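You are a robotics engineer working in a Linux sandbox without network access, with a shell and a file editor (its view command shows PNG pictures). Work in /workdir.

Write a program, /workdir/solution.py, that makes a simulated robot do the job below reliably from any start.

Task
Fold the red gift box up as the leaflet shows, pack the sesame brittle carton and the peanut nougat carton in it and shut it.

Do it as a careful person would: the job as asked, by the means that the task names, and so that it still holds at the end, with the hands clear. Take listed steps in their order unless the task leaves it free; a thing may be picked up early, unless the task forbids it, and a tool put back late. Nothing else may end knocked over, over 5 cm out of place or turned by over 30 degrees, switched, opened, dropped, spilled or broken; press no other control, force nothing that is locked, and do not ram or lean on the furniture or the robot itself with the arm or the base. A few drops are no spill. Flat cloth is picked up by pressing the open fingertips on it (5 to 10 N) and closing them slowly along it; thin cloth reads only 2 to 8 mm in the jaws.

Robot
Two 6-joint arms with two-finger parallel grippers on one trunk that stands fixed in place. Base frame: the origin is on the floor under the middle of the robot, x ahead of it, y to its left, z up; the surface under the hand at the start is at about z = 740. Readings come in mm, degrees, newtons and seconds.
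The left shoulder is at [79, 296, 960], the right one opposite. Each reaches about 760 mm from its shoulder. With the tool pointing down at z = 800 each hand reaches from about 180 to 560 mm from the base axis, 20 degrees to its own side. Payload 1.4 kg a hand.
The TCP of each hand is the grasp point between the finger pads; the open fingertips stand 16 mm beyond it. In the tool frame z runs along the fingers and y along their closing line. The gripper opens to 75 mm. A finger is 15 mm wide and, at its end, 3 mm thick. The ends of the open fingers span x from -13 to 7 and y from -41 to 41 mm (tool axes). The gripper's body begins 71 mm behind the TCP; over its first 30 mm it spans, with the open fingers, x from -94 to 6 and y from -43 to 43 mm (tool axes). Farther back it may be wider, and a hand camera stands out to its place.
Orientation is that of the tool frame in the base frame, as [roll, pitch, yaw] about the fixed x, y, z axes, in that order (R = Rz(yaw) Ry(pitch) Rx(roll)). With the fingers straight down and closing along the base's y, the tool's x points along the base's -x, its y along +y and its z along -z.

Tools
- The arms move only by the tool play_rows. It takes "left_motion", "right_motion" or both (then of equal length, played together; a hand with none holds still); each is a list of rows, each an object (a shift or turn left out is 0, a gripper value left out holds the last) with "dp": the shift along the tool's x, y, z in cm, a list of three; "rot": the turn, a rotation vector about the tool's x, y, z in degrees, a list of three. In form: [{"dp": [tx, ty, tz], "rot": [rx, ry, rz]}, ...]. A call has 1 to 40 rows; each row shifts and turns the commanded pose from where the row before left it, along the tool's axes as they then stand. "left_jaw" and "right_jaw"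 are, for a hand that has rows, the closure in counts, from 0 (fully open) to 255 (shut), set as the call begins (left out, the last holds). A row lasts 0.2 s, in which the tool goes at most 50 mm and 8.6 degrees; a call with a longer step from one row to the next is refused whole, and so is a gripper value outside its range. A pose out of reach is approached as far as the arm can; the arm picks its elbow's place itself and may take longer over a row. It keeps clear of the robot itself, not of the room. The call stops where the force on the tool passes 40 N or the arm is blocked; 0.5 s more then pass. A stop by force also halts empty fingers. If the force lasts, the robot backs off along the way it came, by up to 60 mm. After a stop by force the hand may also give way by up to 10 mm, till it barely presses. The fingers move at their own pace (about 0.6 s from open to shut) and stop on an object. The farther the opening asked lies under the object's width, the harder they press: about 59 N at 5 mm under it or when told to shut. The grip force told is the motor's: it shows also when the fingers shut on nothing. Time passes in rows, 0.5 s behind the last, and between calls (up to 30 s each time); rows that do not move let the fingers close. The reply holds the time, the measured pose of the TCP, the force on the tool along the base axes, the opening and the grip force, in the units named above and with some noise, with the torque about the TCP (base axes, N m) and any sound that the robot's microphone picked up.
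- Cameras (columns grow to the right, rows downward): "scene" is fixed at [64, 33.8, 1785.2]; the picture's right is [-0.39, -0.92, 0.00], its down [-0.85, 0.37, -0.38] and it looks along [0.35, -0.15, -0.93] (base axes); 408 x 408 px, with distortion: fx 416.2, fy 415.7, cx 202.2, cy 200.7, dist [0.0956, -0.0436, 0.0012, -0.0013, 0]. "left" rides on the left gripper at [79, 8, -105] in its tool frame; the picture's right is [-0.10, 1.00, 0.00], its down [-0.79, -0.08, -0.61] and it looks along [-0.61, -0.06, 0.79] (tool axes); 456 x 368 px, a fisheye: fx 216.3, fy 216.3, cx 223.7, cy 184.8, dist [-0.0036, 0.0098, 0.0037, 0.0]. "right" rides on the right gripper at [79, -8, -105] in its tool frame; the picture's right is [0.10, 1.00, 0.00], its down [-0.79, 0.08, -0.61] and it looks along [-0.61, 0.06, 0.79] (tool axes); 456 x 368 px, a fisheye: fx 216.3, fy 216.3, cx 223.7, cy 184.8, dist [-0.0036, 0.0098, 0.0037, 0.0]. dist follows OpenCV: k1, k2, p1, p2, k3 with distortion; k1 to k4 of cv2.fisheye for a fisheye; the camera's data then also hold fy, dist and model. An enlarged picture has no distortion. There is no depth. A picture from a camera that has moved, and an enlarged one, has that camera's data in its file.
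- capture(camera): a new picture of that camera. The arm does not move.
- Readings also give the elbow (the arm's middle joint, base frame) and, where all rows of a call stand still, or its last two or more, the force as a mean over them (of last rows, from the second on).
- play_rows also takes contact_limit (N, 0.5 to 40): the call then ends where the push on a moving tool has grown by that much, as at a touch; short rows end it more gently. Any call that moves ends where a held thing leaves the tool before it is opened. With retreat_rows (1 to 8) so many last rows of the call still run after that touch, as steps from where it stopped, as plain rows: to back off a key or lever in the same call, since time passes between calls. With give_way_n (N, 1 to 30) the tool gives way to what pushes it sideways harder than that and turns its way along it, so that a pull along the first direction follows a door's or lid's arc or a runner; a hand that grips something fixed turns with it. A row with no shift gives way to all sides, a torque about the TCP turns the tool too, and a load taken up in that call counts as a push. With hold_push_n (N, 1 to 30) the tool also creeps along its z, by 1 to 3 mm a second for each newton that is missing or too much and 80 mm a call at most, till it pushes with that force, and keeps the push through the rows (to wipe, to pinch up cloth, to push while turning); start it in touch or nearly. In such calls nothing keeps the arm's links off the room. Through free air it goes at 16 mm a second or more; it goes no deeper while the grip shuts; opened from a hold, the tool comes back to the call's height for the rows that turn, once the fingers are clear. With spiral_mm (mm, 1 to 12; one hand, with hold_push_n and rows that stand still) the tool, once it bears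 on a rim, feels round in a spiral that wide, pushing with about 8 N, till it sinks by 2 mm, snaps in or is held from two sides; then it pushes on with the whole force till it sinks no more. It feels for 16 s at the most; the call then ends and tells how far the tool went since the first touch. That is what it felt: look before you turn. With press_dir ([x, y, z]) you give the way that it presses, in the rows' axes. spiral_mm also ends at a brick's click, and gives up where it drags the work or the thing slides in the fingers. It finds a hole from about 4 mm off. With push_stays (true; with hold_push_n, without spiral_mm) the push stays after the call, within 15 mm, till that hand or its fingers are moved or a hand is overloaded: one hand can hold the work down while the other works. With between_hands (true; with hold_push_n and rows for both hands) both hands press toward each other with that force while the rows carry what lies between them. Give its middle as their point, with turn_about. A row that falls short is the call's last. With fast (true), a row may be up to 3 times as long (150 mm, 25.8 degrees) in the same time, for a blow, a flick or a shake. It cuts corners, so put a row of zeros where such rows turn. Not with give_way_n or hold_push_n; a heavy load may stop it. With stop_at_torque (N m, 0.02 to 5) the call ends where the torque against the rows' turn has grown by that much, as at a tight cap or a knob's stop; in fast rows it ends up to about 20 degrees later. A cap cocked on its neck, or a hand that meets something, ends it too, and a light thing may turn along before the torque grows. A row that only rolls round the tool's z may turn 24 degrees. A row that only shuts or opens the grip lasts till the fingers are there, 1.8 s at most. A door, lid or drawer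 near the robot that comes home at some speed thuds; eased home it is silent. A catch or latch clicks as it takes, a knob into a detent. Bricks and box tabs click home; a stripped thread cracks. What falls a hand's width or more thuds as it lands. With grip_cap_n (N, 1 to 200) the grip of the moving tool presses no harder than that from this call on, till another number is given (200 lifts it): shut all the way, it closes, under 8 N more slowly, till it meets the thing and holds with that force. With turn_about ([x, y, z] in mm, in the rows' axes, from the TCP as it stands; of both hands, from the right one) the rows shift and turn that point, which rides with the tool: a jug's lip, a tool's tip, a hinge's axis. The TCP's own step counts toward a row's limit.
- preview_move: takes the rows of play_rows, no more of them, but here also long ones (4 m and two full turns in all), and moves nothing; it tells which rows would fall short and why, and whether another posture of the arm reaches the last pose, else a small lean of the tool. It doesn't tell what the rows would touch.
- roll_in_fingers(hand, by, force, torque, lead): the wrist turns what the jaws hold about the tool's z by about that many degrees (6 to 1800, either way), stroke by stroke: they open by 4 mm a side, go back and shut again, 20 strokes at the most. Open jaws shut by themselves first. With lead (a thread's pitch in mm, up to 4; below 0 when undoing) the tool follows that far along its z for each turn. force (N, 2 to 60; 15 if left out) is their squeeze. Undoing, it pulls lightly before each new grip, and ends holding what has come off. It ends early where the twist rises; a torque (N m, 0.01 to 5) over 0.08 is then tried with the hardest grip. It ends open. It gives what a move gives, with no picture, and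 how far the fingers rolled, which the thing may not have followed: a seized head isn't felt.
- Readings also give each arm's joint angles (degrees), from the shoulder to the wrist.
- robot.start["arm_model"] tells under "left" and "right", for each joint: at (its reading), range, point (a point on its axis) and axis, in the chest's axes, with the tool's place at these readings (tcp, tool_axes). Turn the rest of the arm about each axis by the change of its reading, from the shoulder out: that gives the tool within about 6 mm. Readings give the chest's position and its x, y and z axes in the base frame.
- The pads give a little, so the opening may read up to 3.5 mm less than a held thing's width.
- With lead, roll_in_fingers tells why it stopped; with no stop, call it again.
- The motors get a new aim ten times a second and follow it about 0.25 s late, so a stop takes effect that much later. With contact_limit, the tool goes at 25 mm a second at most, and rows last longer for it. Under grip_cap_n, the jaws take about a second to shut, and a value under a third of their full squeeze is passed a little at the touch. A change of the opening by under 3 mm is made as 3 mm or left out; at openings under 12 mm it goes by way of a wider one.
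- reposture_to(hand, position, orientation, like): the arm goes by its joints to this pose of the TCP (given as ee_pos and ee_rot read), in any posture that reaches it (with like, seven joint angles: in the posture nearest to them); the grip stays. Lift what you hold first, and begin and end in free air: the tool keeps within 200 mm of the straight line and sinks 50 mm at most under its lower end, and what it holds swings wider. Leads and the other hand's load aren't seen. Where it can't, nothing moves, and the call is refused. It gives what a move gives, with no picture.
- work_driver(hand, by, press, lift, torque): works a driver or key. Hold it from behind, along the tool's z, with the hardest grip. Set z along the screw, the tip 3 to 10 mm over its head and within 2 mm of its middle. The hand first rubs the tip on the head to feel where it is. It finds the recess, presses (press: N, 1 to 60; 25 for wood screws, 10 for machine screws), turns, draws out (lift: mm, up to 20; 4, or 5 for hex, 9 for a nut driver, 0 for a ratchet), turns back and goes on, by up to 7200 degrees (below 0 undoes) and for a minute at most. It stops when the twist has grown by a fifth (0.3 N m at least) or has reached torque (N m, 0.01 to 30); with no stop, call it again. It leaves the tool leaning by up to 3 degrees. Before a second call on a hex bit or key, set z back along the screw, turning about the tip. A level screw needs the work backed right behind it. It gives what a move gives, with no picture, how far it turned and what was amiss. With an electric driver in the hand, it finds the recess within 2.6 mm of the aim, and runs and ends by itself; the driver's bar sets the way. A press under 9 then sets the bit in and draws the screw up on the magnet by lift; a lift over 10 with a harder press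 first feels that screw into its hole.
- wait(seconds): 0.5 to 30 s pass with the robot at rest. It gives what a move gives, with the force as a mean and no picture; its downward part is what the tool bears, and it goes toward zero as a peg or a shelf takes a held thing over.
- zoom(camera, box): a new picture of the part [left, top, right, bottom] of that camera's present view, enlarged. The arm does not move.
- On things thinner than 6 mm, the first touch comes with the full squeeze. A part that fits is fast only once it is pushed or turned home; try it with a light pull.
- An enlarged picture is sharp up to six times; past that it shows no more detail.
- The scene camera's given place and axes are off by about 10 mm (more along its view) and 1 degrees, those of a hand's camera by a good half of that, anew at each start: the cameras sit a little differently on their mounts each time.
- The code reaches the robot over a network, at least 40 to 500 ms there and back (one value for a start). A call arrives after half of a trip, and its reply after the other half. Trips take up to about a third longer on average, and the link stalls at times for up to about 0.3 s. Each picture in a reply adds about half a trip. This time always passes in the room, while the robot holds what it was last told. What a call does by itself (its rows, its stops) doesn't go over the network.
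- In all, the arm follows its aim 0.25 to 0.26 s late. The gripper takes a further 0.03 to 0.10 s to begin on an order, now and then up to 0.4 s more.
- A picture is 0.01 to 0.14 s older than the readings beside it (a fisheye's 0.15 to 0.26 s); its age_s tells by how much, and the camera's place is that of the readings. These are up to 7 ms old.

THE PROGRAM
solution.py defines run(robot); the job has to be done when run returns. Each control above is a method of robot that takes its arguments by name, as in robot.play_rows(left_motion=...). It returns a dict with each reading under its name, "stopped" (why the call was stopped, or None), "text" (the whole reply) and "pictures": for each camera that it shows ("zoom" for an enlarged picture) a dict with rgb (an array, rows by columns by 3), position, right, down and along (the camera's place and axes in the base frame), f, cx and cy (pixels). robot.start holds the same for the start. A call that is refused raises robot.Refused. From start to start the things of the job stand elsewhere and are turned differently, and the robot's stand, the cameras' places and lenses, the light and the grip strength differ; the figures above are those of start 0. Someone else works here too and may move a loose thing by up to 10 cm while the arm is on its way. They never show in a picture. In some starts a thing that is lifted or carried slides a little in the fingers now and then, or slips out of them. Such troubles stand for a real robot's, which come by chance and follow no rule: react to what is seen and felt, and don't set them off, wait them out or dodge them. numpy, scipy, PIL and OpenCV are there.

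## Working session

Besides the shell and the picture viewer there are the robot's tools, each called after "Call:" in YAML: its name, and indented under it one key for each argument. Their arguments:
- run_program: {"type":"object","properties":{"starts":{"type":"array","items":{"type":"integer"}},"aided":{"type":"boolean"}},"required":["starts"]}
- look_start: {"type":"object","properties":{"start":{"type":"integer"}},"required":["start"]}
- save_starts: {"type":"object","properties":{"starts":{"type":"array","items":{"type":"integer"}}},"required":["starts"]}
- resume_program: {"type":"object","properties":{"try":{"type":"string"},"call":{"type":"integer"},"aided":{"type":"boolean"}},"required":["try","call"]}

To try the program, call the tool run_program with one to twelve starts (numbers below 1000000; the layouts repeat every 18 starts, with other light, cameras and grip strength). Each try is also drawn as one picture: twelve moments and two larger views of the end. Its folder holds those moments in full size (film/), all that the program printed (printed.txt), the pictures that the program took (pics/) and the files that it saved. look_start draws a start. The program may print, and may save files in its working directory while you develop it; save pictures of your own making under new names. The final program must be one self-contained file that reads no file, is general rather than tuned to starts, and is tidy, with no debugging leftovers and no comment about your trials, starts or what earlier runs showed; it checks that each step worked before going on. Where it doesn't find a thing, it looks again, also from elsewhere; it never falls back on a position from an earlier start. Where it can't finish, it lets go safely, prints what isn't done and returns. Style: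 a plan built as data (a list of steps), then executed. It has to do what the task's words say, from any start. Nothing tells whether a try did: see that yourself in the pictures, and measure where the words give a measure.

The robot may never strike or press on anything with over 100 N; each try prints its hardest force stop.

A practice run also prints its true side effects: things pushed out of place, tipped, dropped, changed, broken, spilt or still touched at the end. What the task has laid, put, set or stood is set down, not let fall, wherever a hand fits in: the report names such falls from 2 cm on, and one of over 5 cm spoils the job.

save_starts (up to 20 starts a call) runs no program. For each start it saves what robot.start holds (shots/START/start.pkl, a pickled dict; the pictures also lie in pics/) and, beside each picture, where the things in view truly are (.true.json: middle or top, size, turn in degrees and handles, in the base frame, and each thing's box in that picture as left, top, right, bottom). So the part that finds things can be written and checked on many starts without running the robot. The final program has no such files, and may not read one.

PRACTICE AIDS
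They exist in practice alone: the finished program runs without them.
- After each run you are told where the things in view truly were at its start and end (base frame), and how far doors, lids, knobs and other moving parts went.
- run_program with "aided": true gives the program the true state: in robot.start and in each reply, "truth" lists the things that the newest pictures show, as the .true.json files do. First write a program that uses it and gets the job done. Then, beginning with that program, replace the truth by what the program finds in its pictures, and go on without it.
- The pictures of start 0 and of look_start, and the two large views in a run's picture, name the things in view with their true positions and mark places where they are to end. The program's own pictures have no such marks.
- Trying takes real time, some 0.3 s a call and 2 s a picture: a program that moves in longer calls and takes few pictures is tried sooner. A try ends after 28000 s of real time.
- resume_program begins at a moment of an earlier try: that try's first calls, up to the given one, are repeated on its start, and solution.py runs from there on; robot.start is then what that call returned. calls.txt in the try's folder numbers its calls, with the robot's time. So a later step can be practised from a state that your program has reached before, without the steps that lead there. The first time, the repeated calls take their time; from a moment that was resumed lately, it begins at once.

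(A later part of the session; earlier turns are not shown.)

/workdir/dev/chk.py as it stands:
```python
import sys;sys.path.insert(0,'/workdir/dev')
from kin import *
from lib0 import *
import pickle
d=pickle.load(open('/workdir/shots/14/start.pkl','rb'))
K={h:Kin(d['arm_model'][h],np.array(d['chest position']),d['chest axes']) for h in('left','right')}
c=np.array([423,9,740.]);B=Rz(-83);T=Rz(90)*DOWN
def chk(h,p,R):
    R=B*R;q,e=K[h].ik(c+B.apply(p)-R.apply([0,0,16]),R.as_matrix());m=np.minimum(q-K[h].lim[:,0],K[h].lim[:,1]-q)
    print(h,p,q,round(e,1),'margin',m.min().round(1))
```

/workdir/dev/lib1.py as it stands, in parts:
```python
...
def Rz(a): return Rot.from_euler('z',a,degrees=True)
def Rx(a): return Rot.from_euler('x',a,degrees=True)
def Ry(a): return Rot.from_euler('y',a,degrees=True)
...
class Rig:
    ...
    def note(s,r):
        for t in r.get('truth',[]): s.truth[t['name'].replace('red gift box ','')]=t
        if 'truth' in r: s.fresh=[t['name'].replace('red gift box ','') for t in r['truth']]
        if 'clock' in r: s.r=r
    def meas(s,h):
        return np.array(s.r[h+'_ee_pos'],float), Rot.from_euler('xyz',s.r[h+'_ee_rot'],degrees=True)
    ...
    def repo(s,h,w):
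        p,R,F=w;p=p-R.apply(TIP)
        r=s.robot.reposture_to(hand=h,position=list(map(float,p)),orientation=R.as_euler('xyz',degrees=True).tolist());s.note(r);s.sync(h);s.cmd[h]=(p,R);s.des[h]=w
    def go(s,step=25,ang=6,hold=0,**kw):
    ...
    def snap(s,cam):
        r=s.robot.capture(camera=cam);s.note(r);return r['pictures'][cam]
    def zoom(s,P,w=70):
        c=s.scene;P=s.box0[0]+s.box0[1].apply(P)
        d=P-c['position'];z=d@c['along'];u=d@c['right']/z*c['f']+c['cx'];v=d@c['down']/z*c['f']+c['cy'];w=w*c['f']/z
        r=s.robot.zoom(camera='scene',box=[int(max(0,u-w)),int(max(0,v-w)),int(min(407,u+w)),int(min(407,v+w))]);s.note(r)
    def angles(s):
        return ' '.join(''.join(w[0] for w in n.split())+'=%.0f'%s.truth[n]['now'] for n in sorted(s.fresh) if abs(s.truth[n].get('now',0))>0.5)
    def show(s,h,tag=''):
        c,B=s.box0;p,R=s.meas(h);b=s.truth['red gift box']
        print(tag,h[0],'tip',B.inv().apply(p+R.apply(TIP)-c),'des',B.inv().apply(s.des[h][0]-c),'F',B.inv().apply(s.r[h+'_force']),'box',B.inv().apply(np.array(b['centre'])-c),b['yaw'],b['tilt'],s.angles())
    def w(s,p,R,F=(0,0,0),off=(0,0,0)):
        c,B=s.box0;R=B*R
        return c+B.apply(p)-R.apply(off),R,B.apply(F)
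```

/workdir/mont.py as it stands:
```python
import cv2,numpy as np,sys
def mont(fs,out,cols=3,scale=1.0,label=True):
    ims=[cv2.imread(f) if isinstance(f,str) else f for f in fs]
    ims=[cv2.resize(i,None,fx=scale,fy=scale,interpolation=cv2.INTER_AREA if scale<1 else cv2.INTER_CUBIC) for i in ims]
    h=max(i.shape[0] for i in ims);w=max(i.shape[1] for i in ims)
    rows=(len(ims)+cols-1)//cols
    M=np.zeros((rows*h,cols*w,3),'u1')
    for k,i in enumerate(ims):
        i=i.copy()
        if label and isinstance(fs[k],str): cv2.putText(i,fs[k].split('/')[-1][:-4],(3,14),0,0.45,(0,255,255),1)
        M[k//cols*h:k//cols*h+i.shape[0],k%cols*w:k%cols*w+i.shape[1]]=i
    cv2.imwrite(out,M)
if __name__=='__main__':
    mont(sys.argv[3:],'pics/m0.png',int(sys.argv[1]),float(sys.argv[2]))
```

Call:
run_program:
  starts: [14]
  aided: true

```text
start 14: the program ran to its end; ended at 36 s after 21 calls; force stops 0; side effects: gift box is still touched; picture: runs/010_start14/film.png
truly, at the start (base frame, mm): red gift box middle [423.0, 9.0, 741.0], turned -83.0 degrees; sesame brittle carton middle [407.0, 272.0, 749.0], turned 161.0 degrees; red gift box inside top [427.0, 9.0, 742.0], turned -83.0 degrees; peanut nougat carton middle [515.0, 231.0, 749.0], turned -90.0 degrees; price ticket middle [436.0, -440.0, 768.0], turned -90.0 degrees; ticket rest middle [435.0, -440.0, 749.0], turned -90.0 degrees; catch cup middle [385.0, -549.0, 757.0], turned -82.0 degrees; wheel housing middle [515.0, -540.0, 783.0], turned -96.0 degrees; red gift box left inner wall middle [403.0, 177.0, 741.0], turned to 0.0 degrees (shut 90.0, open 0.0); red gift box left wall top middle [406.0, 147.0, 741.0], turned to 0.0 degrees (shut 90.0, open 0.0);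 red gift box left front ear middle [331.0, 98.0, 741.0], turned to -0.0 degrees (shut 90.0, open 0.0); red gift box left outer wall middle [410.0, 116.0, 741.0], turned to -0.0 degrees (shut 90.0, open 0.0); green lead middle [422.0, 440.0, 742.0]; dispenser stand middle [483.0, -680.0, 790.0], turned -90.0 degrees; red gift box left back ear middle [491.0, 117.0, 741.0], turned to 0.0 degrees (shut 90.0, open 0.0); red gift box front wall middle [342.0, -1.0, 741.0], turned to 0.0 degrees (shut 90.0, open 0.0)
truly, at the end (base frame, mm): red gift box middle [424.0, 10.0, 741.0], turned -83.0 degrees; sesame brittle carton middle [407.0, 272.0, 749.0], turned 161.0 degrees; red gift box inside top [428.0, 10.0, 742.0], turned -83.0 degrees; peanut nougat carton middle [515.0, 231.0, 749.0], turned -90.0 degrees; red gift box back wall middle [506.0, 19.0, 741.0], turned to 0.0 degrees (shut 90.0, open 0.0); red gift box front wall middle [343.0, 0.0, 741.0], turned to -0.0 degrees (shut 90.0, open 0.0); red gift box right back ear middle [516.0, -80.0, 741.0], turned to 0.0 degrees (shut 90.0, open 0.0); red gift box right outer wall middle [437.0, -97.0, 741.0], turned to 0.0 degrees (shut 90.0, open 0.0); red gift box left front ear middle [332.0, 99.0, 741.0], turned to -0.0 degrees (shut 90.0, open 0.0); red gift box right wall top middle [441.0, -128.0, 741.0], turned to -0.0 degrees (shut 90.0, open 0.0); red gift box lid middle [587.0, 29.0, 741.0], turned to -0.0 degrees (shut 90.0, open 0.0); red gift box right front ear middle [356.0, -98.0, 741.0], turned to 0.0 degrees (shut 90.0, open 0.0); red gift box left back ear middle [493.0, 118.0, 741.0], turned to 0.0 degrees (shut 90.0, open 0.0); red gift box right inner wall middle [444.0, -159.0, 741.0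], turned to -0.0 degrees (shut 90.0, open 0.0); red gift box right lid wing middle [599.0, -62.0, 741.0], turned to 0.0 degrees (shut 90.0, open 0.0); red gift box left outer wall middle [412.0, 116.0, 741.0], turned to 0.0 degrees (shut 90.0, open 0.0)
truly, parts that move: red gift box left inner wall turns from 90 (shut) to 0 (open) degrees: 0 at the start, 0 to 0 on the way, 0 at the end; red gift box left wall top turns from 90 (shut) to 0 (open) degrees: 0 at the start, 0 to 0 on the way, -0 at the end; red gift box left front ear turns from 90 (shut) to 0 (open) degrees: -0 at the start, -0 to -0 on the way, -0 at the end; red gift box left outer wall turns from 90 (shut) to 0 (open) degrees: -0 at the start, -0 to -0 on the way, 0 at the end; red gift box left back ear turns from 90 (shut) to 0 (open) degrees: 0 at the start, 0 to 0 on the way, 0 at the end; red gift box front wall turns from 90 (shut) to 0 (open) degrees: 0 at the start, 0 to 11 on the way, -0 at the end; red gift box back wall turns from 90 (shut) to 0 (open) degrees: -0 at the start, -0 to -0 on the way, 0 at the end; red gift box right outer wall turns from 90 (shut) to 0 (open) degrees: -0 at the start, -0 to -0 on the way, 0 at the end
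 r tip [20.5 33.7 15.4] des [20. 35. 15.] F [-0.7  2.7  0.6] box [0. 0. 1.] -83.0 0 
 r tip [21.8 37.  -1.2] des [20. 35. -2.] F [-0.2 -1.8 16. ] box [0.1 1.  1. ] -83.0 0 
 l tip [ -44.7 -124.5   15. ] des [ -45. -124.   15.] F [ 1.5  1.2 -0.5] box [0.1 1.  1. ] -83.0 0 
 l tip [ -44.3 -124.     1.9] des [ -45. -124.   -2.] F [-1.  -0.6  6.2] box [0.1 1.  1. ] -83.0 0 
 l tip [ -45.4 -108.2    1.6] des [ -45. -114.   -2.] F [-1.9 -6.1  5.8] box [0.1 1.  1. ] -83.0 0 
0 l tip [ -45.1 -107.6    2.7] des [ -45.  -113.5    0. ] F [ 0.  -4.  -1.2] box [0.1 1.  1. ] -83.0 0 
10 l tip [ -44.8 -107.3    5.9] des [ -45.  -112.6    9.9] F [ 1.  -4.  -2.9] box [0.1 1.  1. ] -83.0 0 fw=3
20 l tip [ -45.6 -105.9   13.9] des [ -45.  -110.1   19.5] F [-0.3 -3.3 -2.5] box [-0.9  1.1  1. ] -83.0 0 fw=11
30 l tip [-38.8 -78.1  30.9] des [ -45.  -105.9   28.5] F [ 2.8  2.8 -2.5] box [-0.9  1.1  1. ] -83.0 0 
40 l tip [-39.3 -75.1  35.3] des [ -45.  -100.2   36.6] F [-2.6 -2.2  0.2] box [-0.9  1.1  1. ] -83.0 0 
50 l tip [-42.7 -72.1  42.5] des [-45.  -93.1  43.7] F [-4.1 -4.2  0.9] box [-0.9  1.1  1. ] -83.0 0 
released l tip [ -45.8 -130.6   37.7] des [ -45. -130.   40.] F [ 3.7  3.3 -1.9] box [-0.9  1.1  1. ] -83.0 0 
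10s l tip [ -45.4 -132.4   37.5] des [ -45. -130.   40.] F [ 1.7  1.8 -0.4] box [-0.9  1.1  1. ] -83.0 0
```

```bash
cd /workdir; cat > dev/e6.py <<'E'
def run(robot):
    g=Rig(robot)
    RR=Ry(48)*T
    g.repo('right',g.w([20,35,80],RR))
    x=-45
    g.repo('left',g.w([x,-125,100],Rx(-15)*Rz(-90)*T))
    g.go(left=[g.des['left']],right=[g.des['right']],left_jaw=255,right_jaw=255,hold=3)
    g.snap('left')
    hold=lambda f:g.w([20,35,-2],RR,(0,-f*0.6,-20))
    g.go(right=[g.w([20,35,15],RR)]);g.go(right=[g.w([20,35,-2],RR),hold(0)],step=4);g.show('right')
    for lean,N in [(0,6),(0,10),(6,6),(6,10),(12,6),(12,10),(20,10)]:
        RL=Rx(-lean)*Rz(-90)*T
        g.go(left=[g.w([x,-122,45],RL),g.w([x,-122,12],RL)],right=[hold(0)])
        g.go(left=[g.w([x,-122,-1],RL),g.w([x,-122,-1],RL,(0,0,-2)),g.w([x,-110,-1],RL,(0,N,-2))],right=[hold(0),hold(0),hold(N)],step=4,hold=1)
        p,R=g.meas('left');c,B=g.box0;p0=B.inv().apply(p+R.apply(TIP)-c)
        def arc(t,r,f): 
            t=np.radians(t);return g.w(p0+[0,r-r*np.cos(t),r*np.sin(t)],RL,(0,f*np.cos(t),1.0))
        out=[]
        for t in (5,10,15,20,25,30):
            g.go(left=[arc(t,57,N)],step=3);p,R=g.meas('left')
            out.append('%.1f/%.0f'%(g.truth['front wall']['now'],(B.inv().apply(p+R.apply(TIP)-c)-p0)[2]))
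            if t>=10 and g.truth['front wall']['now']<1: break
        g.go(left=[g.w([x,-130,40],RL)],right=[hold(0)])
        print(lean,N,p0,out,'rest',g.truth['front wall']['now'],g.truth['red gift box']['centre'])
        if g.truth['front wall']['now']>3: break
    g.snap('left')
E
cat dev/kin.py dev/lib1.py dev/e6.py > solution.py
```

```text
(no output)
```

Call:
run_program:
  starts: [14]
  aided: true

```text
start 14: the program ran to its end; ended at 38 s after 26 calls; force stops 0; side effects: gift box is still touched; picture: runs/011_start14/film.png
truly, at the start (base frame, mm): red gift box middle [423.0, 9.0, 741.0], turned -83.0 degrees; sesame brittle carton middle [407.0, 272.0, 749.0], turned 161.0 degrees; red gift box inside top [427.0, 9.0, 742.0], turned -83.0 degrees; peanut nougat carton middle [515.0, 231.0, 749.0], turned -90.0 degrees; price ticket middle [436.0, -440.0, 768.0], turned -90.0 degrees; ticket rest middle [435.0, -440.0, 749.0], turned -90.0 degrees; catch cup middle [385.0, -549.0, 757.0], turned -82.0 degrees; wheel housing middle [515.0, -540.0, 783.0], turned -96.0 degrees; red gift box left inner wall middle [403.0, 177.0, 741.0], turned to 0.0 degrees (shut 90.0, open 0.0); red gift box left wall top middle [406.0, 147.0, 741.0], turned to 0.0 degrees (shut 90.0, open 0.0); red gift box left front ear middle [331.0, 98.0, 741.0], turned to -0.0 degrees (shut 90.0, open 0.0); red gift box left outer wall middle [410.0, 116.0, 741.0], turned to -0.0 degrees (shut 90.0, open 0.0); green lead middle [422.0, 440.0, 742.0]; dispenser stand middle [483.0, -680.0, 790.0], turned -90.0 degrees; red gift box left back ear middle [491.0, 117.0, 741.0], turned to 0.0 degrees (shut 90.0, open 0.0); red gift box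 front wall middle [342.0, -1.0, 741.0], turned to 0.0 degrees (shut 90.0, open 0.0)
truly, at the end (base frame, mm): red gift box middle [427.0, 10.0, 741.0], turned -86.0 degrees; sesame brittle carton middle [407.0, 272.0, 749.0], turned 161.0 degrees; red gift box inside top [431.0, 10.0, 742.0], turned -86.0 degrees; peanut nougat carton middle [515.0, 231.0, 749.0], turned -90.0 degrees; red gift box back wall middle [509.0, 16.0, 741.0], turned to 0.1 degrees (shut 90.0, open 0.0); red gift box front wall middle [345.0, 4.0, 745.0], turned to 8.3 degrees (shut 90.0, open 0.0); red gift box right back ear middle [515.0, -83.0, 741.0], turned to 0.1 degrees (shut 90.0, open 0.0); red gift box right outer wall middle [435.0, -97.0, 741.0], turned to 0.4 degrees (shut 90.0, open 0.0); red gift box left front ear middle [339.0, 103.0, 745.0], turned to 0.5 degrees (shut 90.0, open 0.0); red gift box right wall top middle [437.0, -128.0, 741.0], turned to 0.0 degrees (shut 90.0, open 0.0); red gift box right front ear middle [354.0, -95.0, 745.0], turned to 0.0 degrees (shut 90.0, open 0.0); red gift box lid middle [590.0, 22.0, 741.0], turned to -0.2 degrees (shut 90.0, open 0.0); red gift box left back ear middle [500.0, 115.0, 741.0], turned to 0.6 degrees (shut 90.0, open 0.0); red gift box right inner wall middle [439.0, -159.0, 742.0], turned to 0.0 degrees (shut 90.0, open 0.0); red gift box left outer wall middle [419.0, 117.0, 741.0], turned to 0.4 degrees (shut 90.0, open 0.0); red gift box right lid wing middle [598.0, -69.0, 741.0], turned to 0.0 degrees (shut 90.0, open 0.0)
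truly, parts that move: red gift box left inner wall turns from 90 (shut) to 0 (open) degrees: 0 at the start, 0 to 0 on the way, 0 at the end; red gift box left wall top turns from 90 (shut) to 0 (open) degrees: 0 at the start, -0.1 to 0 on the way, -0.1 at the end; red gift box left front ear turns from 90 (shut) to 0 (open) degrees: -0 at the start, -0 to 0.5 on the way, 0.5 at the end; red gift box left outer wall turns from 90 (shut) to 0 (open) degrees: -0 at the start, -0 to 0.4 on the way, 0.4 at the end; red gift box left back ear turns from 90 (shut) to 0 (open) degrees: 0 at the start, 0 to 0.6 on the way, 0.6 at the end; red gift box front wall turns from 90 (shut) to 0 (open) degrees: 0 at the start, 0 to 29 on the way, 8.3 at the end; red gift box back wall turns from 90 (shut) to 0 (open) degrees: -0 at the start, -0 to 0.1 on the way, 0.1 at the end; red gift box right outer wall turns from 90 (shut) to 0 (open) degrees: -0 at the start, -0 to 0.5 on the way, 0.4 at the end
 r tip [22.  34.4 -2. ] des [20. 35. -2.] F [ 1.   2.  20.8] box [0. 0. 1.] -83.0 0 
0 6 [ -46.1 -106.1    0. ] ['3.8/4', '-0.0/9'] rest -0.0 [424.0, 9.0, 741.0]
0 10 [ -45.3 -104.7   -0.1] ['0.5/24', '0.5/25'] rest 0.5 [427.0, 10.0, 741.0]
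6 6 [ -45.3 -102.6    0.3] ['4.3/5', '7.2/8', '12.3/13', '17.1/18', '21.9/22', '29.0/29'] rest 8.3 [427.0, 10.0, 741.0]
```

```bash
cd /workdir; cat > dev/e7.py <<'E'
def run(robot):
    g=Rig(robot)
    RR=Ry(48)*T
    g.repo('right',g.w([20,35,80],RR))
    x=-45
    g.repo('left',g.w([x,-125,100],Rx(-15)*Rz(-90)*T))
    g.go(left=[g.des['left']],right=[g.des['right']],left_jaw=255,right_jaw=255,hold=3)
    g.snap('left')
    hold=lambda f:g.w([20,35,-2],RR,(0,-f*0.6,-20))
    g.go(right=[g.w([20,35,15],RR)]);g.go(right=[g.w([20,35,-2],RR),hold(0)],step=4);g.show('right')
    fw=lambda:g.truth['front wall']['now']
    for lean,N in [(6,6),(8,6),(8,7),(10,7)]:
        RL=Rx(-lean)*Rz(-90)*T
        g.go(left=[g.w([x,-122,45],RL),g.w([x,-122,12],RL)],right=[hold(0)])
        g.go(left=[g.w([x,-122,-1],RL),g.w([x,-122,-1],RL,(0,0,-2)),g.w([x,-110,-1],RL,(0,N,-2))],right=[hold(0),hold(0),hold(N)],step=4,hold=1)
        p,R=g.meas('left');c,B=g.box0;p0=B.inv().apply(p+R.apply(TIP)-c)
        def arc(t,r,f): 
            t=np.radians(t);return g.w(p0+[0,r-r*np.cos(t),r*np.sin(t)],RL,(0,f*np.cos(t),1.0))
        g.go(left=[arc(t,57,N) for t in (5,10,15,20,25,30,35,40,45)],step=3);a=fw()
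        g.go(left=[g.w([x,-130,40],RL)],right=[hold(0)])
        print(lean,N,p0,a,'rest',fw(),g.truth['red gift box']['centre'])
        if fw()>10: break
    RL=Rx(35)*Rz(-90)*T
    g.go(left=[g.w([x,-130,8],RL)])
    for t in (60,75,90,100,110,120,130,140):
        a0=fw();ts=np.radians(np.arange(min(a0,60)-15,t+0.1,5))
        g.go(left=[g.w([x,-53.5-42*np.cos(u)-3*np.sin(u),42*np.sin(u)-3*np.cos(u)+2],RL) for u in ts],step=8);a=fw()
        g.go(left=[g.w([x,-53.5-42*np.cos(u)-3*np.sin(u),42*np.sin(u)-3*np.cos(u)+2],RL) for u in ts[::-1]],step=8);b=fw()
        r=robot.wait(seconds=15);g.note(r)
        print(t,a,'rest',b,fw(),g.angles())
    g.snap('left');g.snap('scene')
E
cat dev/kin.py dev/lib1.py dev/e7.py > solution.py
```

```text
(no output)
```

Call:
run_program:
  starts: [14]
  aided: true

```text
start 14: the program ran to its end; ended at 268 s after 49 calls; force stops 0; side effects: gift box is still touched; gift box front is still touched; picture: runs/012_start14/film.png
truly, at the start (base frame, mm): red gift box middle [423.0, 9.0, 741.0], turned -83.0 degrees; sesame brittle carton middle [407.0, 272.0, 749.0], turned 161.0 degrees; red gift box inside top [427.0, 9.0, 742.0], turned -83.0 degrees; peanut nougat carton middle [515.0, 231.0, 749.0], turned -90.0 degrees; price ticket middle [436.0, -440.0, 768.0], turned -90.0 degrees; ticket rest middle [435.0, -440.0, 749.0], turned -90.0 degrees; catch cup middle [385.0, -549.0, 757.0], turned -82.0 degrees; wheel housing middle [515.0, -540.0, 783.0], turned -96.0 degrees; red gift box left inner wall middle [403.0, 177.0, 741.0], turned to 0.0 degrees (shut 90.0, open 0.0); red gift box left wall top middle [406.0, 147.0, 741.0], turned to 0.0 degrees (shut 90.0, open 0.0);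 red gift box left front ear middle [331.0, 98.0, 741.0], turned to -0.0 degrees (shut 90.0, open 0.0); red gift box left outer wall middle [410.0, 116.0, 741.0], turned to -0.0 degrees (shut 90.0, open 0.0); green lead middle [422.0, 440.0, 742.0]; dispenser stand middle [483.0, -680.0, 790.0], turned -90.0 degrees; red gift box left back ear middle [491.0, 117.0, 741.0], turned to 0.0 degrees (shut 90.0, open 0.0); red gift box front wall middle [342.0, -1.0, 741.0], turned to 0.0 degrees (shut 90.0, open 0.0)
truly, at the end (base frame, mm): red gift box middle [425.0, 9.0, 741.0], turned -84.0 degrees; sesame brittle carton middle [407.0, 272.0, 749.0], turned 161.0 degrees; red gift box inside top [429.0, 10.0, 742.0], turned -84.0 degrees; peanut nougat carton middle [515.0, 231.0, 749.0], turned -90.0 degrees; red gift box front wall middle [344.0, 1.0, 741.0], turned to -0.0 degrees (shut 90.0, open 0.0); red gift box back wall middle [508.0, 18.0, 741.0], turned to 0.0 degrees (shut 90.0, open 0.0); red gift box left front ear middle [335.0, 100.0, 741.0], turned to 0.0 degrees (shut 90.0, open 0.0); red gift box right back ear middle [516.0, -81.0, 741.0], turned to 0.0 degrees (shut 90.0, open 0.0); red gift box right outer wall middle [437.0, -98.0, 741.0], turned to 0.1 degrees (shut 90.0, open 0.0); red gift box right wall top middle [440.0, -129.0, 741.0], turned to -0.0 degrees (shut 90.0, open 0.0); red gift box right front ear middle [355.0, -98.0, 741.0], turned to 0.0 degrees (shut 90.0, open 0.0); red gift box lid middle [588.0, 26.0, 741.0], turned to -0.0 degrees (shut 90.0, open 0.0); red gift box left outer wall middle [414.0, 116.0, 741.0], turned to 0.0 degrees (shut 90.0, open 0.0); red gift box left back ear middle [495.0, 117.0, 741.0], turned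 to 0.1 degrees (shut 90.0, open 0.0); red gift box right inner wall middle [443.0, -159.0, 741.0], turned to -0.0 degrees (shut 90.0, open 0.0); red gift box right lid wing middle [599.0, -65.0, 741.0], turned to 0.0 degrees (shut 90.0, open 0.0)
truly, parts that move: red gift box left inner wall turns from 90 (shut) to 0 (open) degrees: 0 at the start, 0 to 0 on the way, 0 at the end; red gift box left wall top turns from 90 (shut) to 0 (open) degrees: 0 at the start, 0 to 0 on the way, -0 at the end; red gift box left front ear turns from 90 (shut) to 0 (open) degrees: -0 at the start, -0 to -0 on the way, 0 at the end; red gift box left outer wall turns from 90 (shut) to 0 (open) degrees: -0 at the start, -0 to 0.1 on the way, 0 at the end; red gift box left back ear turns from 90 (shut) to 0 (open) degrees: 0 at the start, 0 to 0.1 on the way, 0.1 at the end; red gift box front wall turns from 90 (shut) to 0 (open) degrees: 0 at the start, 0 to 0 on the way, -0 at the end; red gift box back wall turns from 90 (shut) to 0 (open) degrees: -0 at the start, -0 to -0 on the way, 0 at the end; red gift box right outer wall turns from 90 (shut) to 0 (open) degrees: -0 at the start, -0 to 0.2 on the way, 0.1 at the end
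 r tip [22.3 34.  -2. ] des [20. 35. -2.] F [ 1.1  2.6 20.5] box [0. 0. 1.] -83.0 0 
6 6 [ -46.1 -107.5    0.5] -0.0 rest -0.0 [423.0, 9.0, 741.0]
8 6 [ -45.8 -107.5    0.8] 0.0 rest 0.0 [423.0, 9.0, 741.0]
8 7 [ -45.  -106.9    0.9] -0.0 rest -0.0 [424.0, 9.0, 741.0]
10 7 [ -45.1 -106.2    1. ] -0.0 rest -0.0 [424.0, 9.0, 741.0]
60 -0.0 rest -0.0 -0.0 
75 -0.0 rest -0.0 -0.0 
90 -0.0 rest -0.0 -0.0 
100 -0.0 rest -0.0 -0.0 
110 -0.0 rest -0.0 -0.0 
120 -0.0 rest -0.0 -0.0 
130 -0.0 rest -0.0 -0.0 
140 -0.0 rest -0.0 -0.0
```

```bash
cd /workdir; python3 - <<'E'
import cv2,numpy as np
im=cv2.imread('pics/rect0.png')
src=np.array([(228,658),(233,912),(868,643),(874,897),(375,277),(705,270),(378,1041),(737,1033)],'f4')
dst=np.array([(-136,53.5),(-136,-53.5),(136,53.5),(136,-53.5),(-70,216.3),(70,216.3),(-75.8,-111.5),(75.8,-111.5)],'f4')
Hm,_=cv2.findHomography(src,dst);print(cv2.perspectiveTransform(src[None],Hm)[0]-dst)
S=5;A=np.array([[S,0,210*S],[0,-S,280*S],[0,0,1]])
w=cv2.warpPerspective(im,A@Hm,(420*S,400*S),flags=cv2.INTER_CUBIC).astype(float)
m=((w[...,1]<140)&(w.sum(-1)>30)).astype('u1')
n,l,st,_=cv2.connectedComponentsWithStats(m);m=(l==l[280*S,210*S]).astype('u1')
cs,_=cv2.findContours(m,cv2.RETR_CCOMP,cv2.CHAIN_APPROX_NONE)
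np.set_printoptions(precision=1,suppress=True)
for c in cs:
    if len(c)>60:
        p=cv2.approxPolyDP(c,2.2,True)[:,0]/S;p=np.c_[p[:,0]-210,280-p[:,1]]
        print(' '.join('(%.1f,%.1f)'%tuple(x) for x in p));print()
cv2.imwrite('pics/m0.png',w[600:1700,1000:2100].astype('u1'))
E
```

```text
[[ 0.06169128  0.5408821 ]
 [-0.00547791 -0.947525  ]
 [-0.15248108  0.7661896 ]
 [-0.29740906 -1.0218124 ]
 [-0.20980835 -0.17167664]
 [ 0.30819702 -0.14816284]
 [-0.06462097  0.6393509 ]
 [ 0.3599167   0.34275818]]
(-52.8,267.4) (-59.8,262.4) (-64.4,255.4) (-66.0,247.8) (-66.0,217.0) (-69.8,216.4) (-70.6,215.6) (-70.6,212.2) (-72.8,210.8) (-119.8,193.8) (-119.8,158.8) (-116.8,152.8) (-106.4,137.4) (-94.8,124.4) (-85.8,117.8) (-78.2,114.6) (-73.4,113.8) (-72.8,112.6) (-75.6,112.0) (-77.4,109.8) (-100.4,108.4) (-125.0,94.0) (-125.2,60.4) (-121.0,55.4) (-121.4,54.6) (-136.2,54.4) (-136.6,51.8) (-137.4,51.2) (-158.8,50.6) (-197.0,48.2) (-197.0,39.8) (-198.4,37.6) (-197.6,37.0) (-197.6,20.2) (-198.4,19.4) (-197.0,17.6) (-196.8,-9.6) (-197.0,-17.2) (-198.6,-18.8) (-197.4,-20.2) (-197.6,-36.4) (-198.8,-36.8) (-197.2,-38.6) (-196.8,-48.0) (-190.6,-49.0) (-156.2,-51.0) (-137.2,-51.4) (-136.4,-54.4) (-135.2,-54.8) (-121.6,-55.0) (-125.0,-59.6) (-125.0,-93.8) (-100.0,-108.4) (-77.2,-110.0) (-75.8,-111.6) (-56.4,-111.6) (-55.0,-112.2) (-16.2,-111.8) (-14.4,-112.8) (-14.0,-112.0) (-10.8,-111.6) (-9.4,-106.4) (-5.8,-102.6) (-0.6,-101.0) (6.0,-103.0) (9.0,-106.0) (10.6,-111.6) (13.8,-112.0) (14.2,-112.6) (18.2,-111.8) (21.8,-111.8) (22.8,-112.4) (27.4,-111.8) (75.6,-111.8) (78.0,-110.2) (84.8,-110.4) (87.4,-109.6) (98.6,-109.0) (101.0,-108.2) (124.8,-94.2) (125.0,-62.2) (124.2,-59.4) (121.2,-56.2) (121.2,-55.2) (135.4,-55.2) (136.6,-53.0) (138.6,-51.8) (141.8,-52.2) (147.6,-51.2) (195.0,-49.0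) (196.6,-48.4) (196.8,-40.6) (198.8,-37.4) (199.4,-34.8) (199.0,-29.6) (198.8,-36.2) (197.6,-37.0) (197.0,-34.8) (197.0,-20.2) (198.4,-19.2) (196.8,-17.4) (196.8,16.8) (198.8,19.4) (199.0,22.6) (199.0,20.6) (198.2,19.8) (197.2,20.2) (197.2,37.0) (198.6,37.2) (196.8,39.4) (196.8,48.2) (136.8,51.4) (135.8,54.6) (121.4,55.0) (121.0,55.4) (124.8,59.6) (124.6,82.6) (125.2,86.0) (124.6,94.2) (100.4,108.2) (76.6,110.0) (74.6,112.6) (71.8,112.8) (72.2,113.6) (76.4,114.0) (86.0,118.2) (94.0,124.0) (103.0,133.2) (115.2,149.8) (119.6,158.0) (119.8,190.4) (118.6,194.6) (72.8,210.8) (70.4,212.2) (70.4,215.6) (69.4,216.6) (65.6,217.4) (66.2,234.6) (65.8,246.6) (63.8,255.8) (58.6,263.2) (51.8,267.8) (40.6,269.4) (-44.6,269.2)

(74.4,-17.6) (75.2,-20.0) (75.2,-36.4) (74.4,-39.2) (72.0,-39.2) (71.4,-32.6) (71.8,-19.4)

(-72.2,-17.4) (-72.0,-38.0) (-72.4,-39.2) (-74.6,-39.4) (-75.2,-37.0) (-75.2,-19.6) (-74.2,-19.2) (-73.8,-17.8)

(-72.4,39.0) (-71.8,17.8) (-72.4,17.2) (-74.6,17.2) (-75.4,19.0) (-75.2,37.4)

(74.6,39.4) (75.2,36.8) (75.0,20.0) (74.6,17.6) (72.8,17.2) (71.8,17.6) (71.4,37.4) (72.2,39.2)
```

View /workdir/pics/m0.png

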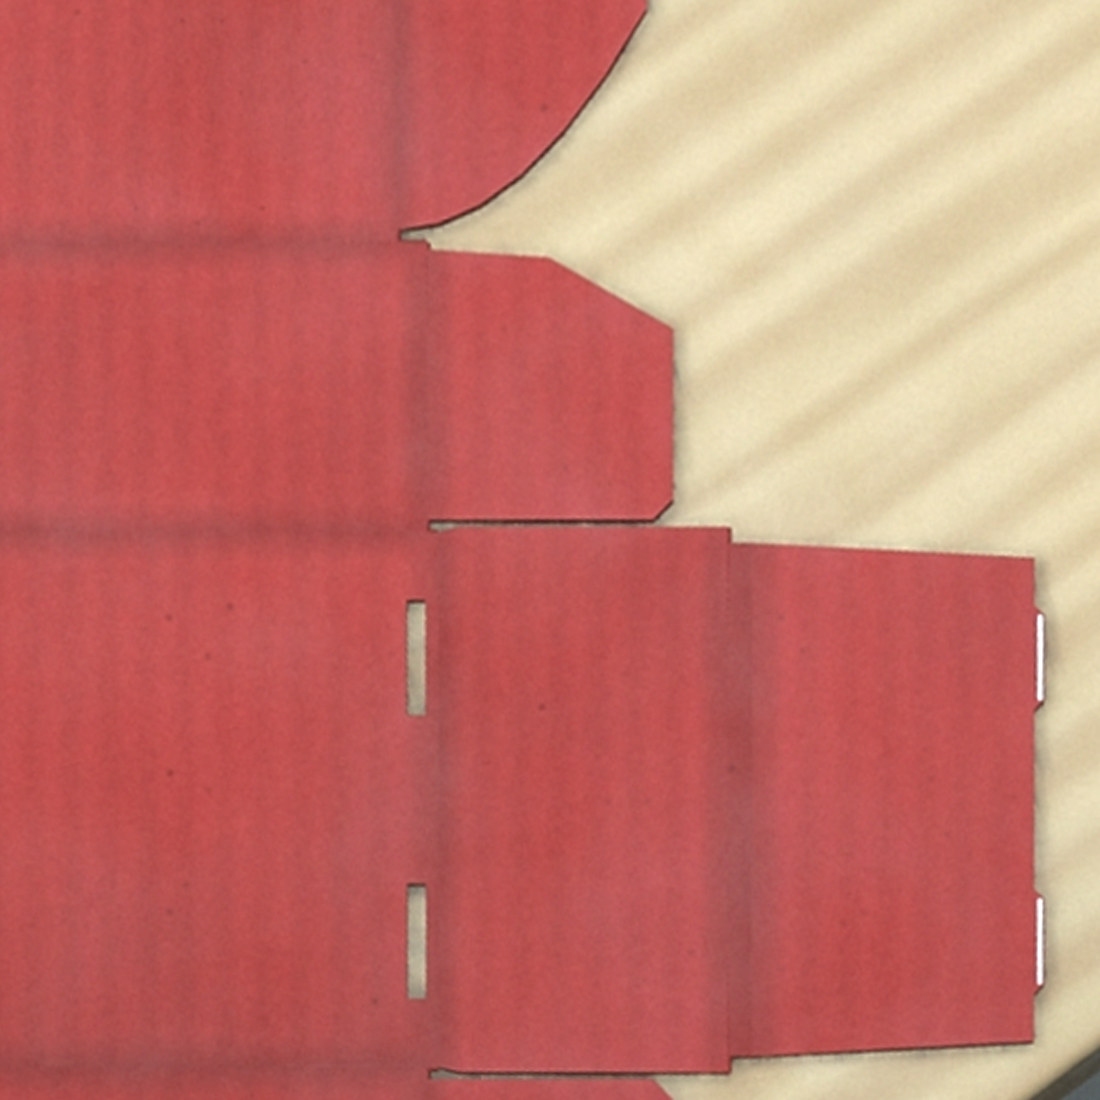

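```bash
cd /workdir; python3 - <<'E'
exec(open('dev/chk.py').read())
for yaw in (90,70,50,40):
  for pitch in (90,80,70):
    R=Rz(yaw)*Ry(0)*Rx(pitch)*T
    cam=np.array([150,-113,22]);p=cam-R.apply([79,-8,-121])
    d=R.inv().apply(np.array([-45,-112,0])-cam);d/=np.linalg.norm(d)
    print(yaw,pitch,'view',np.degrees([np.arctan2(d@[.1,1,0],d@[-.61,.06,.79]),np.arctan2(d@[-.79,.08,-.61],d@[-.61,.06,.79])]),end=' ')
    chk('right',p,R)
E
```

```text
90 90 view [  0.5 -44.1] right [  29. -121.  101.] [  17.5   47.8  147.7 -105.5   10.5   -0. ] 0.0 margin -17.5
90 80 view [ -0.8 -34.1] right [  17.1 -121.    78.8] [ 21.8  33.3 146.5 -55.3  17.8 -33.3] 0.0 margin 15.8
90 70 view [ -1.8 -24.1] right [   9.3 -121.    54.9] [ 26.3  30.1 142.4 -34.7  27.5 -44.4] 0.0 margin 25.5
70 90 view [ 26.6 -42.5] right [ 33.6 -79.1 101. ] [  19.7   48.3  151.9 -110.1   32.7   -0. ] 0.0 margin -22.1
70 80 view [ 22.5 -32.5] right [ 22.4 -75.1  78.8] [ 23.6  38.6 150.6 -82.7  37.7 -13.2] 0.0 margin 5.3
70 70 view [ 19.7 -22.5] right [ 15.  -72.4  54.9] [ 27.3  33.6 146.5 -60.7  44.2 -22. ] 0.0 margin 27.3
50 90 view [ 48.4 -41.3] right [ 52.2 -41.4 101. ] [  23.4   48.9  154.7 -113.6   56.4   -0. ] 0.0 margin -25.6
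50 80 view [ 43.7 -31.3] right [ 43.1 -33.7  78.8] [ 26.1  40.4 152.2 -91.   59.6  -5.9] 0.0 margin -3.0
50 70 view [ 40.3 -21.5] right [ 37.1 -28.7  54.9] [ 28.5  35.6 147.4 -70.5  63.3 -10.5] 0.0 margin 17.5
40 90 view [ 57.8 -40.9] right [ 66.1 -25.5 101. ] [  25.8   49.1  155.5 -114.6   68.8   -0. ] 0.0 margin -26.6
40 80 view [ 53.5 -30.9] right [ 58.5 -16.4  78.8] [ 27.5  40.9 152.6 -92.8  70.8  -3.5] 0.0 margin -4.8
40 70 view [ 50.2 -21.1] right [ 53.4 -10.3  54.9] [ 29.1  36.1 147.5 -72.7  73.2  -6.3] 0.0 margin 15.3
```

```bash
cd /workdir; cat > dev/e8.py <<'E'
def run(robot):
    g=Rig(robot);c,B=g.box0
    R=Rz(75)*Rx(75)*T;cam=np.array([175,-113,24]);p=cam-R.apply([79,-8,-121])
    g.go(right=[g.w(p+[60,0,130],Rz(75)*Rx(40)*T),g.w(p+[0,0,40],R),g.w(p,R)],right_jaw=255);g.show('right')
    x=-60
    def look(P,tag):
        pic=g.snap('right');d=c+B.apply(P)-pic['position'];X,Y,Z=d@pic['right'],d@pic['down'],d@pic['along'];r=np.hypot(X,Y);th=np.arctan2(r,Z)
        u,v=pic['cx']+pic['f']*th*X/r,pic['cy']+pic['f']*th*Y/r
        robot.zoom(camera='right',box=[int(u-36),int(v-30),int(u+36),int(v+30)])
    g.go(left=[g.w([x,-125,100],Rz(-90)*T)],left_jaw=255)
    for lean,jaw in [(0,255),(12,255),(-25,255),(-8,200)]:
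        RL=Rx(-lean)*Rz(-90)*T
        off=(0,0,0) if jaw==255 else (0,8,0)
        g.go(left=[g.w([x,-124,25],RL,off=off),g.w([x,-124,10],RL,off=off)],left_jaw=jaw)
        g.go(left=[g.w([x,-124,-1],RL,off=off),g.w([x,-124,-1],RL,(0,0,-2),off=off),g.w([x,-112,-1],RL,(0,3,-2),off=off)],step=4,hold=1);g.show('left')
        look([x,-112,10],'')
    g.snap('scene')
E
cat dev/kin.py dev/lib1.py dev/e8.py > solution.py
```

```text
(no output)
```

Call:
run_program:
  starts: [14]
  aided: true

```text
start 14: the program ran to its end; ended at 27 s after 19 calls; force stops 0; side effects: none; picture: runs/013_start14/film.png
truly, at the start (base frame, mm): red gift box middle [423.0, 9.0, 741.0], turned -83.0 degrees; sesame brittle carton middle [407.0, 272.0, 749.0], turned 161.0 degrees; red gift box inside top [427.0, 9.0, 742.0], turned -83.0 degrees; peanut nougat carton middle [515.0, 231.0, 749.0], turned -90.0 degrees; price ticket middle [436.0, -440.0, 768.0], turned -90.0 degrees; ticket rest middle [435.0, -440.0, 749.0], turned -90.0 degrees; catch cup middle [385.0, -549.0, 757.0], turned -82.0 degrees; wheel housing middle [515.0, -540.0, 783.0], turned -96.0 degrees; red gift box left inner wall middle [403.0, 177.0, 741.0], turned to 0.0 degrees (shut 90.0, open 0.0); red gift box left wall top middle [406.0, 147.0, 741.0], turned to 0.0 degrees (shut 90.0, open 0.0); red gift box left front ear middle [331.0, 98.0, 741.0], turned to -0.0 degrees (shut 90.0, open 0.0); red gift box left outer wall middle [410.0, 116.0, 741.0], turned to -0.0 degrees (shut 90.0, open 0.0); green lead middle [422.0, 440.0, 742.0]; dispenser stand middle [483.0, -680.0, 790.0], turned -90.0 degrees; red gift box left back ear middle [491.0, 117.0, 741.0],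 turned to 0.0 degrees (shut 90.0, open 0.0); red gift box front wall middle [342.0, -1.0, 741.0], turned to 0.0 degrees (shut 90.0, open 0.0)
truly, at the end (base frame, mm): red gift box middle [428.0, 10.0, 741.0], turned -84.0 degrees; sesame brittle carton middle [407.0, 272.0, 749.0], turned 161.0 degrees; red gift box inside top [432.0, 10.0, 742.0], turned -84.0 degrees; peanut nougat carton middle [515.0, 231.0, 749.0], turned -90.0 degrees; red gift box left front ear middle [337.0, 100.0, 741.0], turned to 0.0 degrees (shut 90.0, open 0.0); red gift box right front ear middle [359.0, -98.0, 741.0], turned to 0.0 degrees (shut 90.0, open 0.0); red gift box front wall middle [347.0, 1.0, 741.0], turned to -0.0 degrees (shut 90.0, open 0.0); red gift box right outer wall middle [440.0, -97.0, 741.0], turned to -0.0 degrees (shut 90.0, open 0.0); red gift box right wall top middle [443.0, -128.0, 741.0], turned to 0.0 degrees (shut 90.0, open 0.0); red gift box left outer wall middle [417.0, 117.0, 741.0], turned to 0.0 degrees (shut 90.0, open 0.0); red gift box right inner wall middle [447.0, -159.0, 741.0], turned to 0.0 degrees (shut 90.0, open 0.0); red gift box left wall top middle [413.0, 148.0, 741.0], turned to 0.0 degrees (shut 90.0, open 0.0); red gift box left inner wall middle [410.0, 178.0, 741.0], turned to 0.0 degrees (shut 90.0, open 0.0); red gift box right back ear middle [519.0, -80.0, 741.0], turned to 0.0 degrees (shut 90.0, open 0.0); red gift box back wall middle [510.0, 19.0, 741.0], turned to -0.0 degrees (shut 90.0, open 0.0); red gift box left back ear middle [498.0, 117.0, 741.0], turned to 0.0 degrees (shut 90.0, open 0.0)
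truly, parts that move: red gift box left inner wall turns from 90 (shut) to 0 (open) degrees: 0 at the start, 0 to 0 on the way, 0 at the end; red gift box left wall top turns from 90 (shut) to 0 (open) degrees: 0 at the start, 0 to 0 on the way, 0 at the end; red gift box left front ear turns from 90 (shut) to 0 (open) degrees: -0 at the start, -0 to -0 on the way, 0 at the end; red gift box left outer wall turns from 90 (shut) to 0 (open) degrees: -0 at the start, -0 to -0 on the way, 0 at the end; red gift box left back ear turns from 90 (shut) to 0 (open) degrees: 0 at the start, 0 to 0 on the way, 0 at the end; red gift box front wall turns from 90 (shut) to 0 (open) degrees: 0 at the start, 0 to 0 on the way, -0 at the end; red gift box right front ear turns from 90 (shut) to 0 (open) degrees: -0 at the start, -0 to -0 on the way, 0 at the end; red gift box right outer wall turns from 90 (shut) to 0 (open) degrees: -0 at the start, -0 to -0 on the way, -0 at the end
 r tip [ 39.9 -88.5  66.2] des [ 40.3 -85.2  69. ] F [ 0.9 -1.6  2.3] box [0. 0. 1.] -83.0 0 
 l tip [ -59.7 -107.4    0. ] des [ -60. -112.   -1.] F [-2.  -4.4  2.5] box [0.1 1.  1. ] -83.0 0 
 l tip [ -60.8 -117.1    1.5] des [ -60. -112.   -1.] F [-2.7 -6.4  4.7] box [-0.4  5.1  1. ] -84.0 0 
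 l tip [ -63.1 -123.3   -0.9] des [ -60. -112.   -1.] F [-3.2 -9.5  8.6] box [-0.4  5.1  1. ] -84.0 0 
   >> ['left hand out of reach, approached as far as the arm can: row 5 (row 5: the arm would meet the other arm; short by 6.0 mm and 1.0 degrees)']
 l tip [ -61.6 -134.1   -2. ] des [ -60.  -119.9   -2.1] F [-2.  -3.5  5.6] box [-0.4  5.1  1. ] -84.0 0
```

```bash
cd /workdir; python3 mont.py 2 1.4 $(ls runs/013_start14/pics/*zoom.png) $(ls runs/013_start14/pics/*right.png | tail -1) $(ls runs/013_start14/pics/*scene.png | tail -1)
```

```text
(no output)
```

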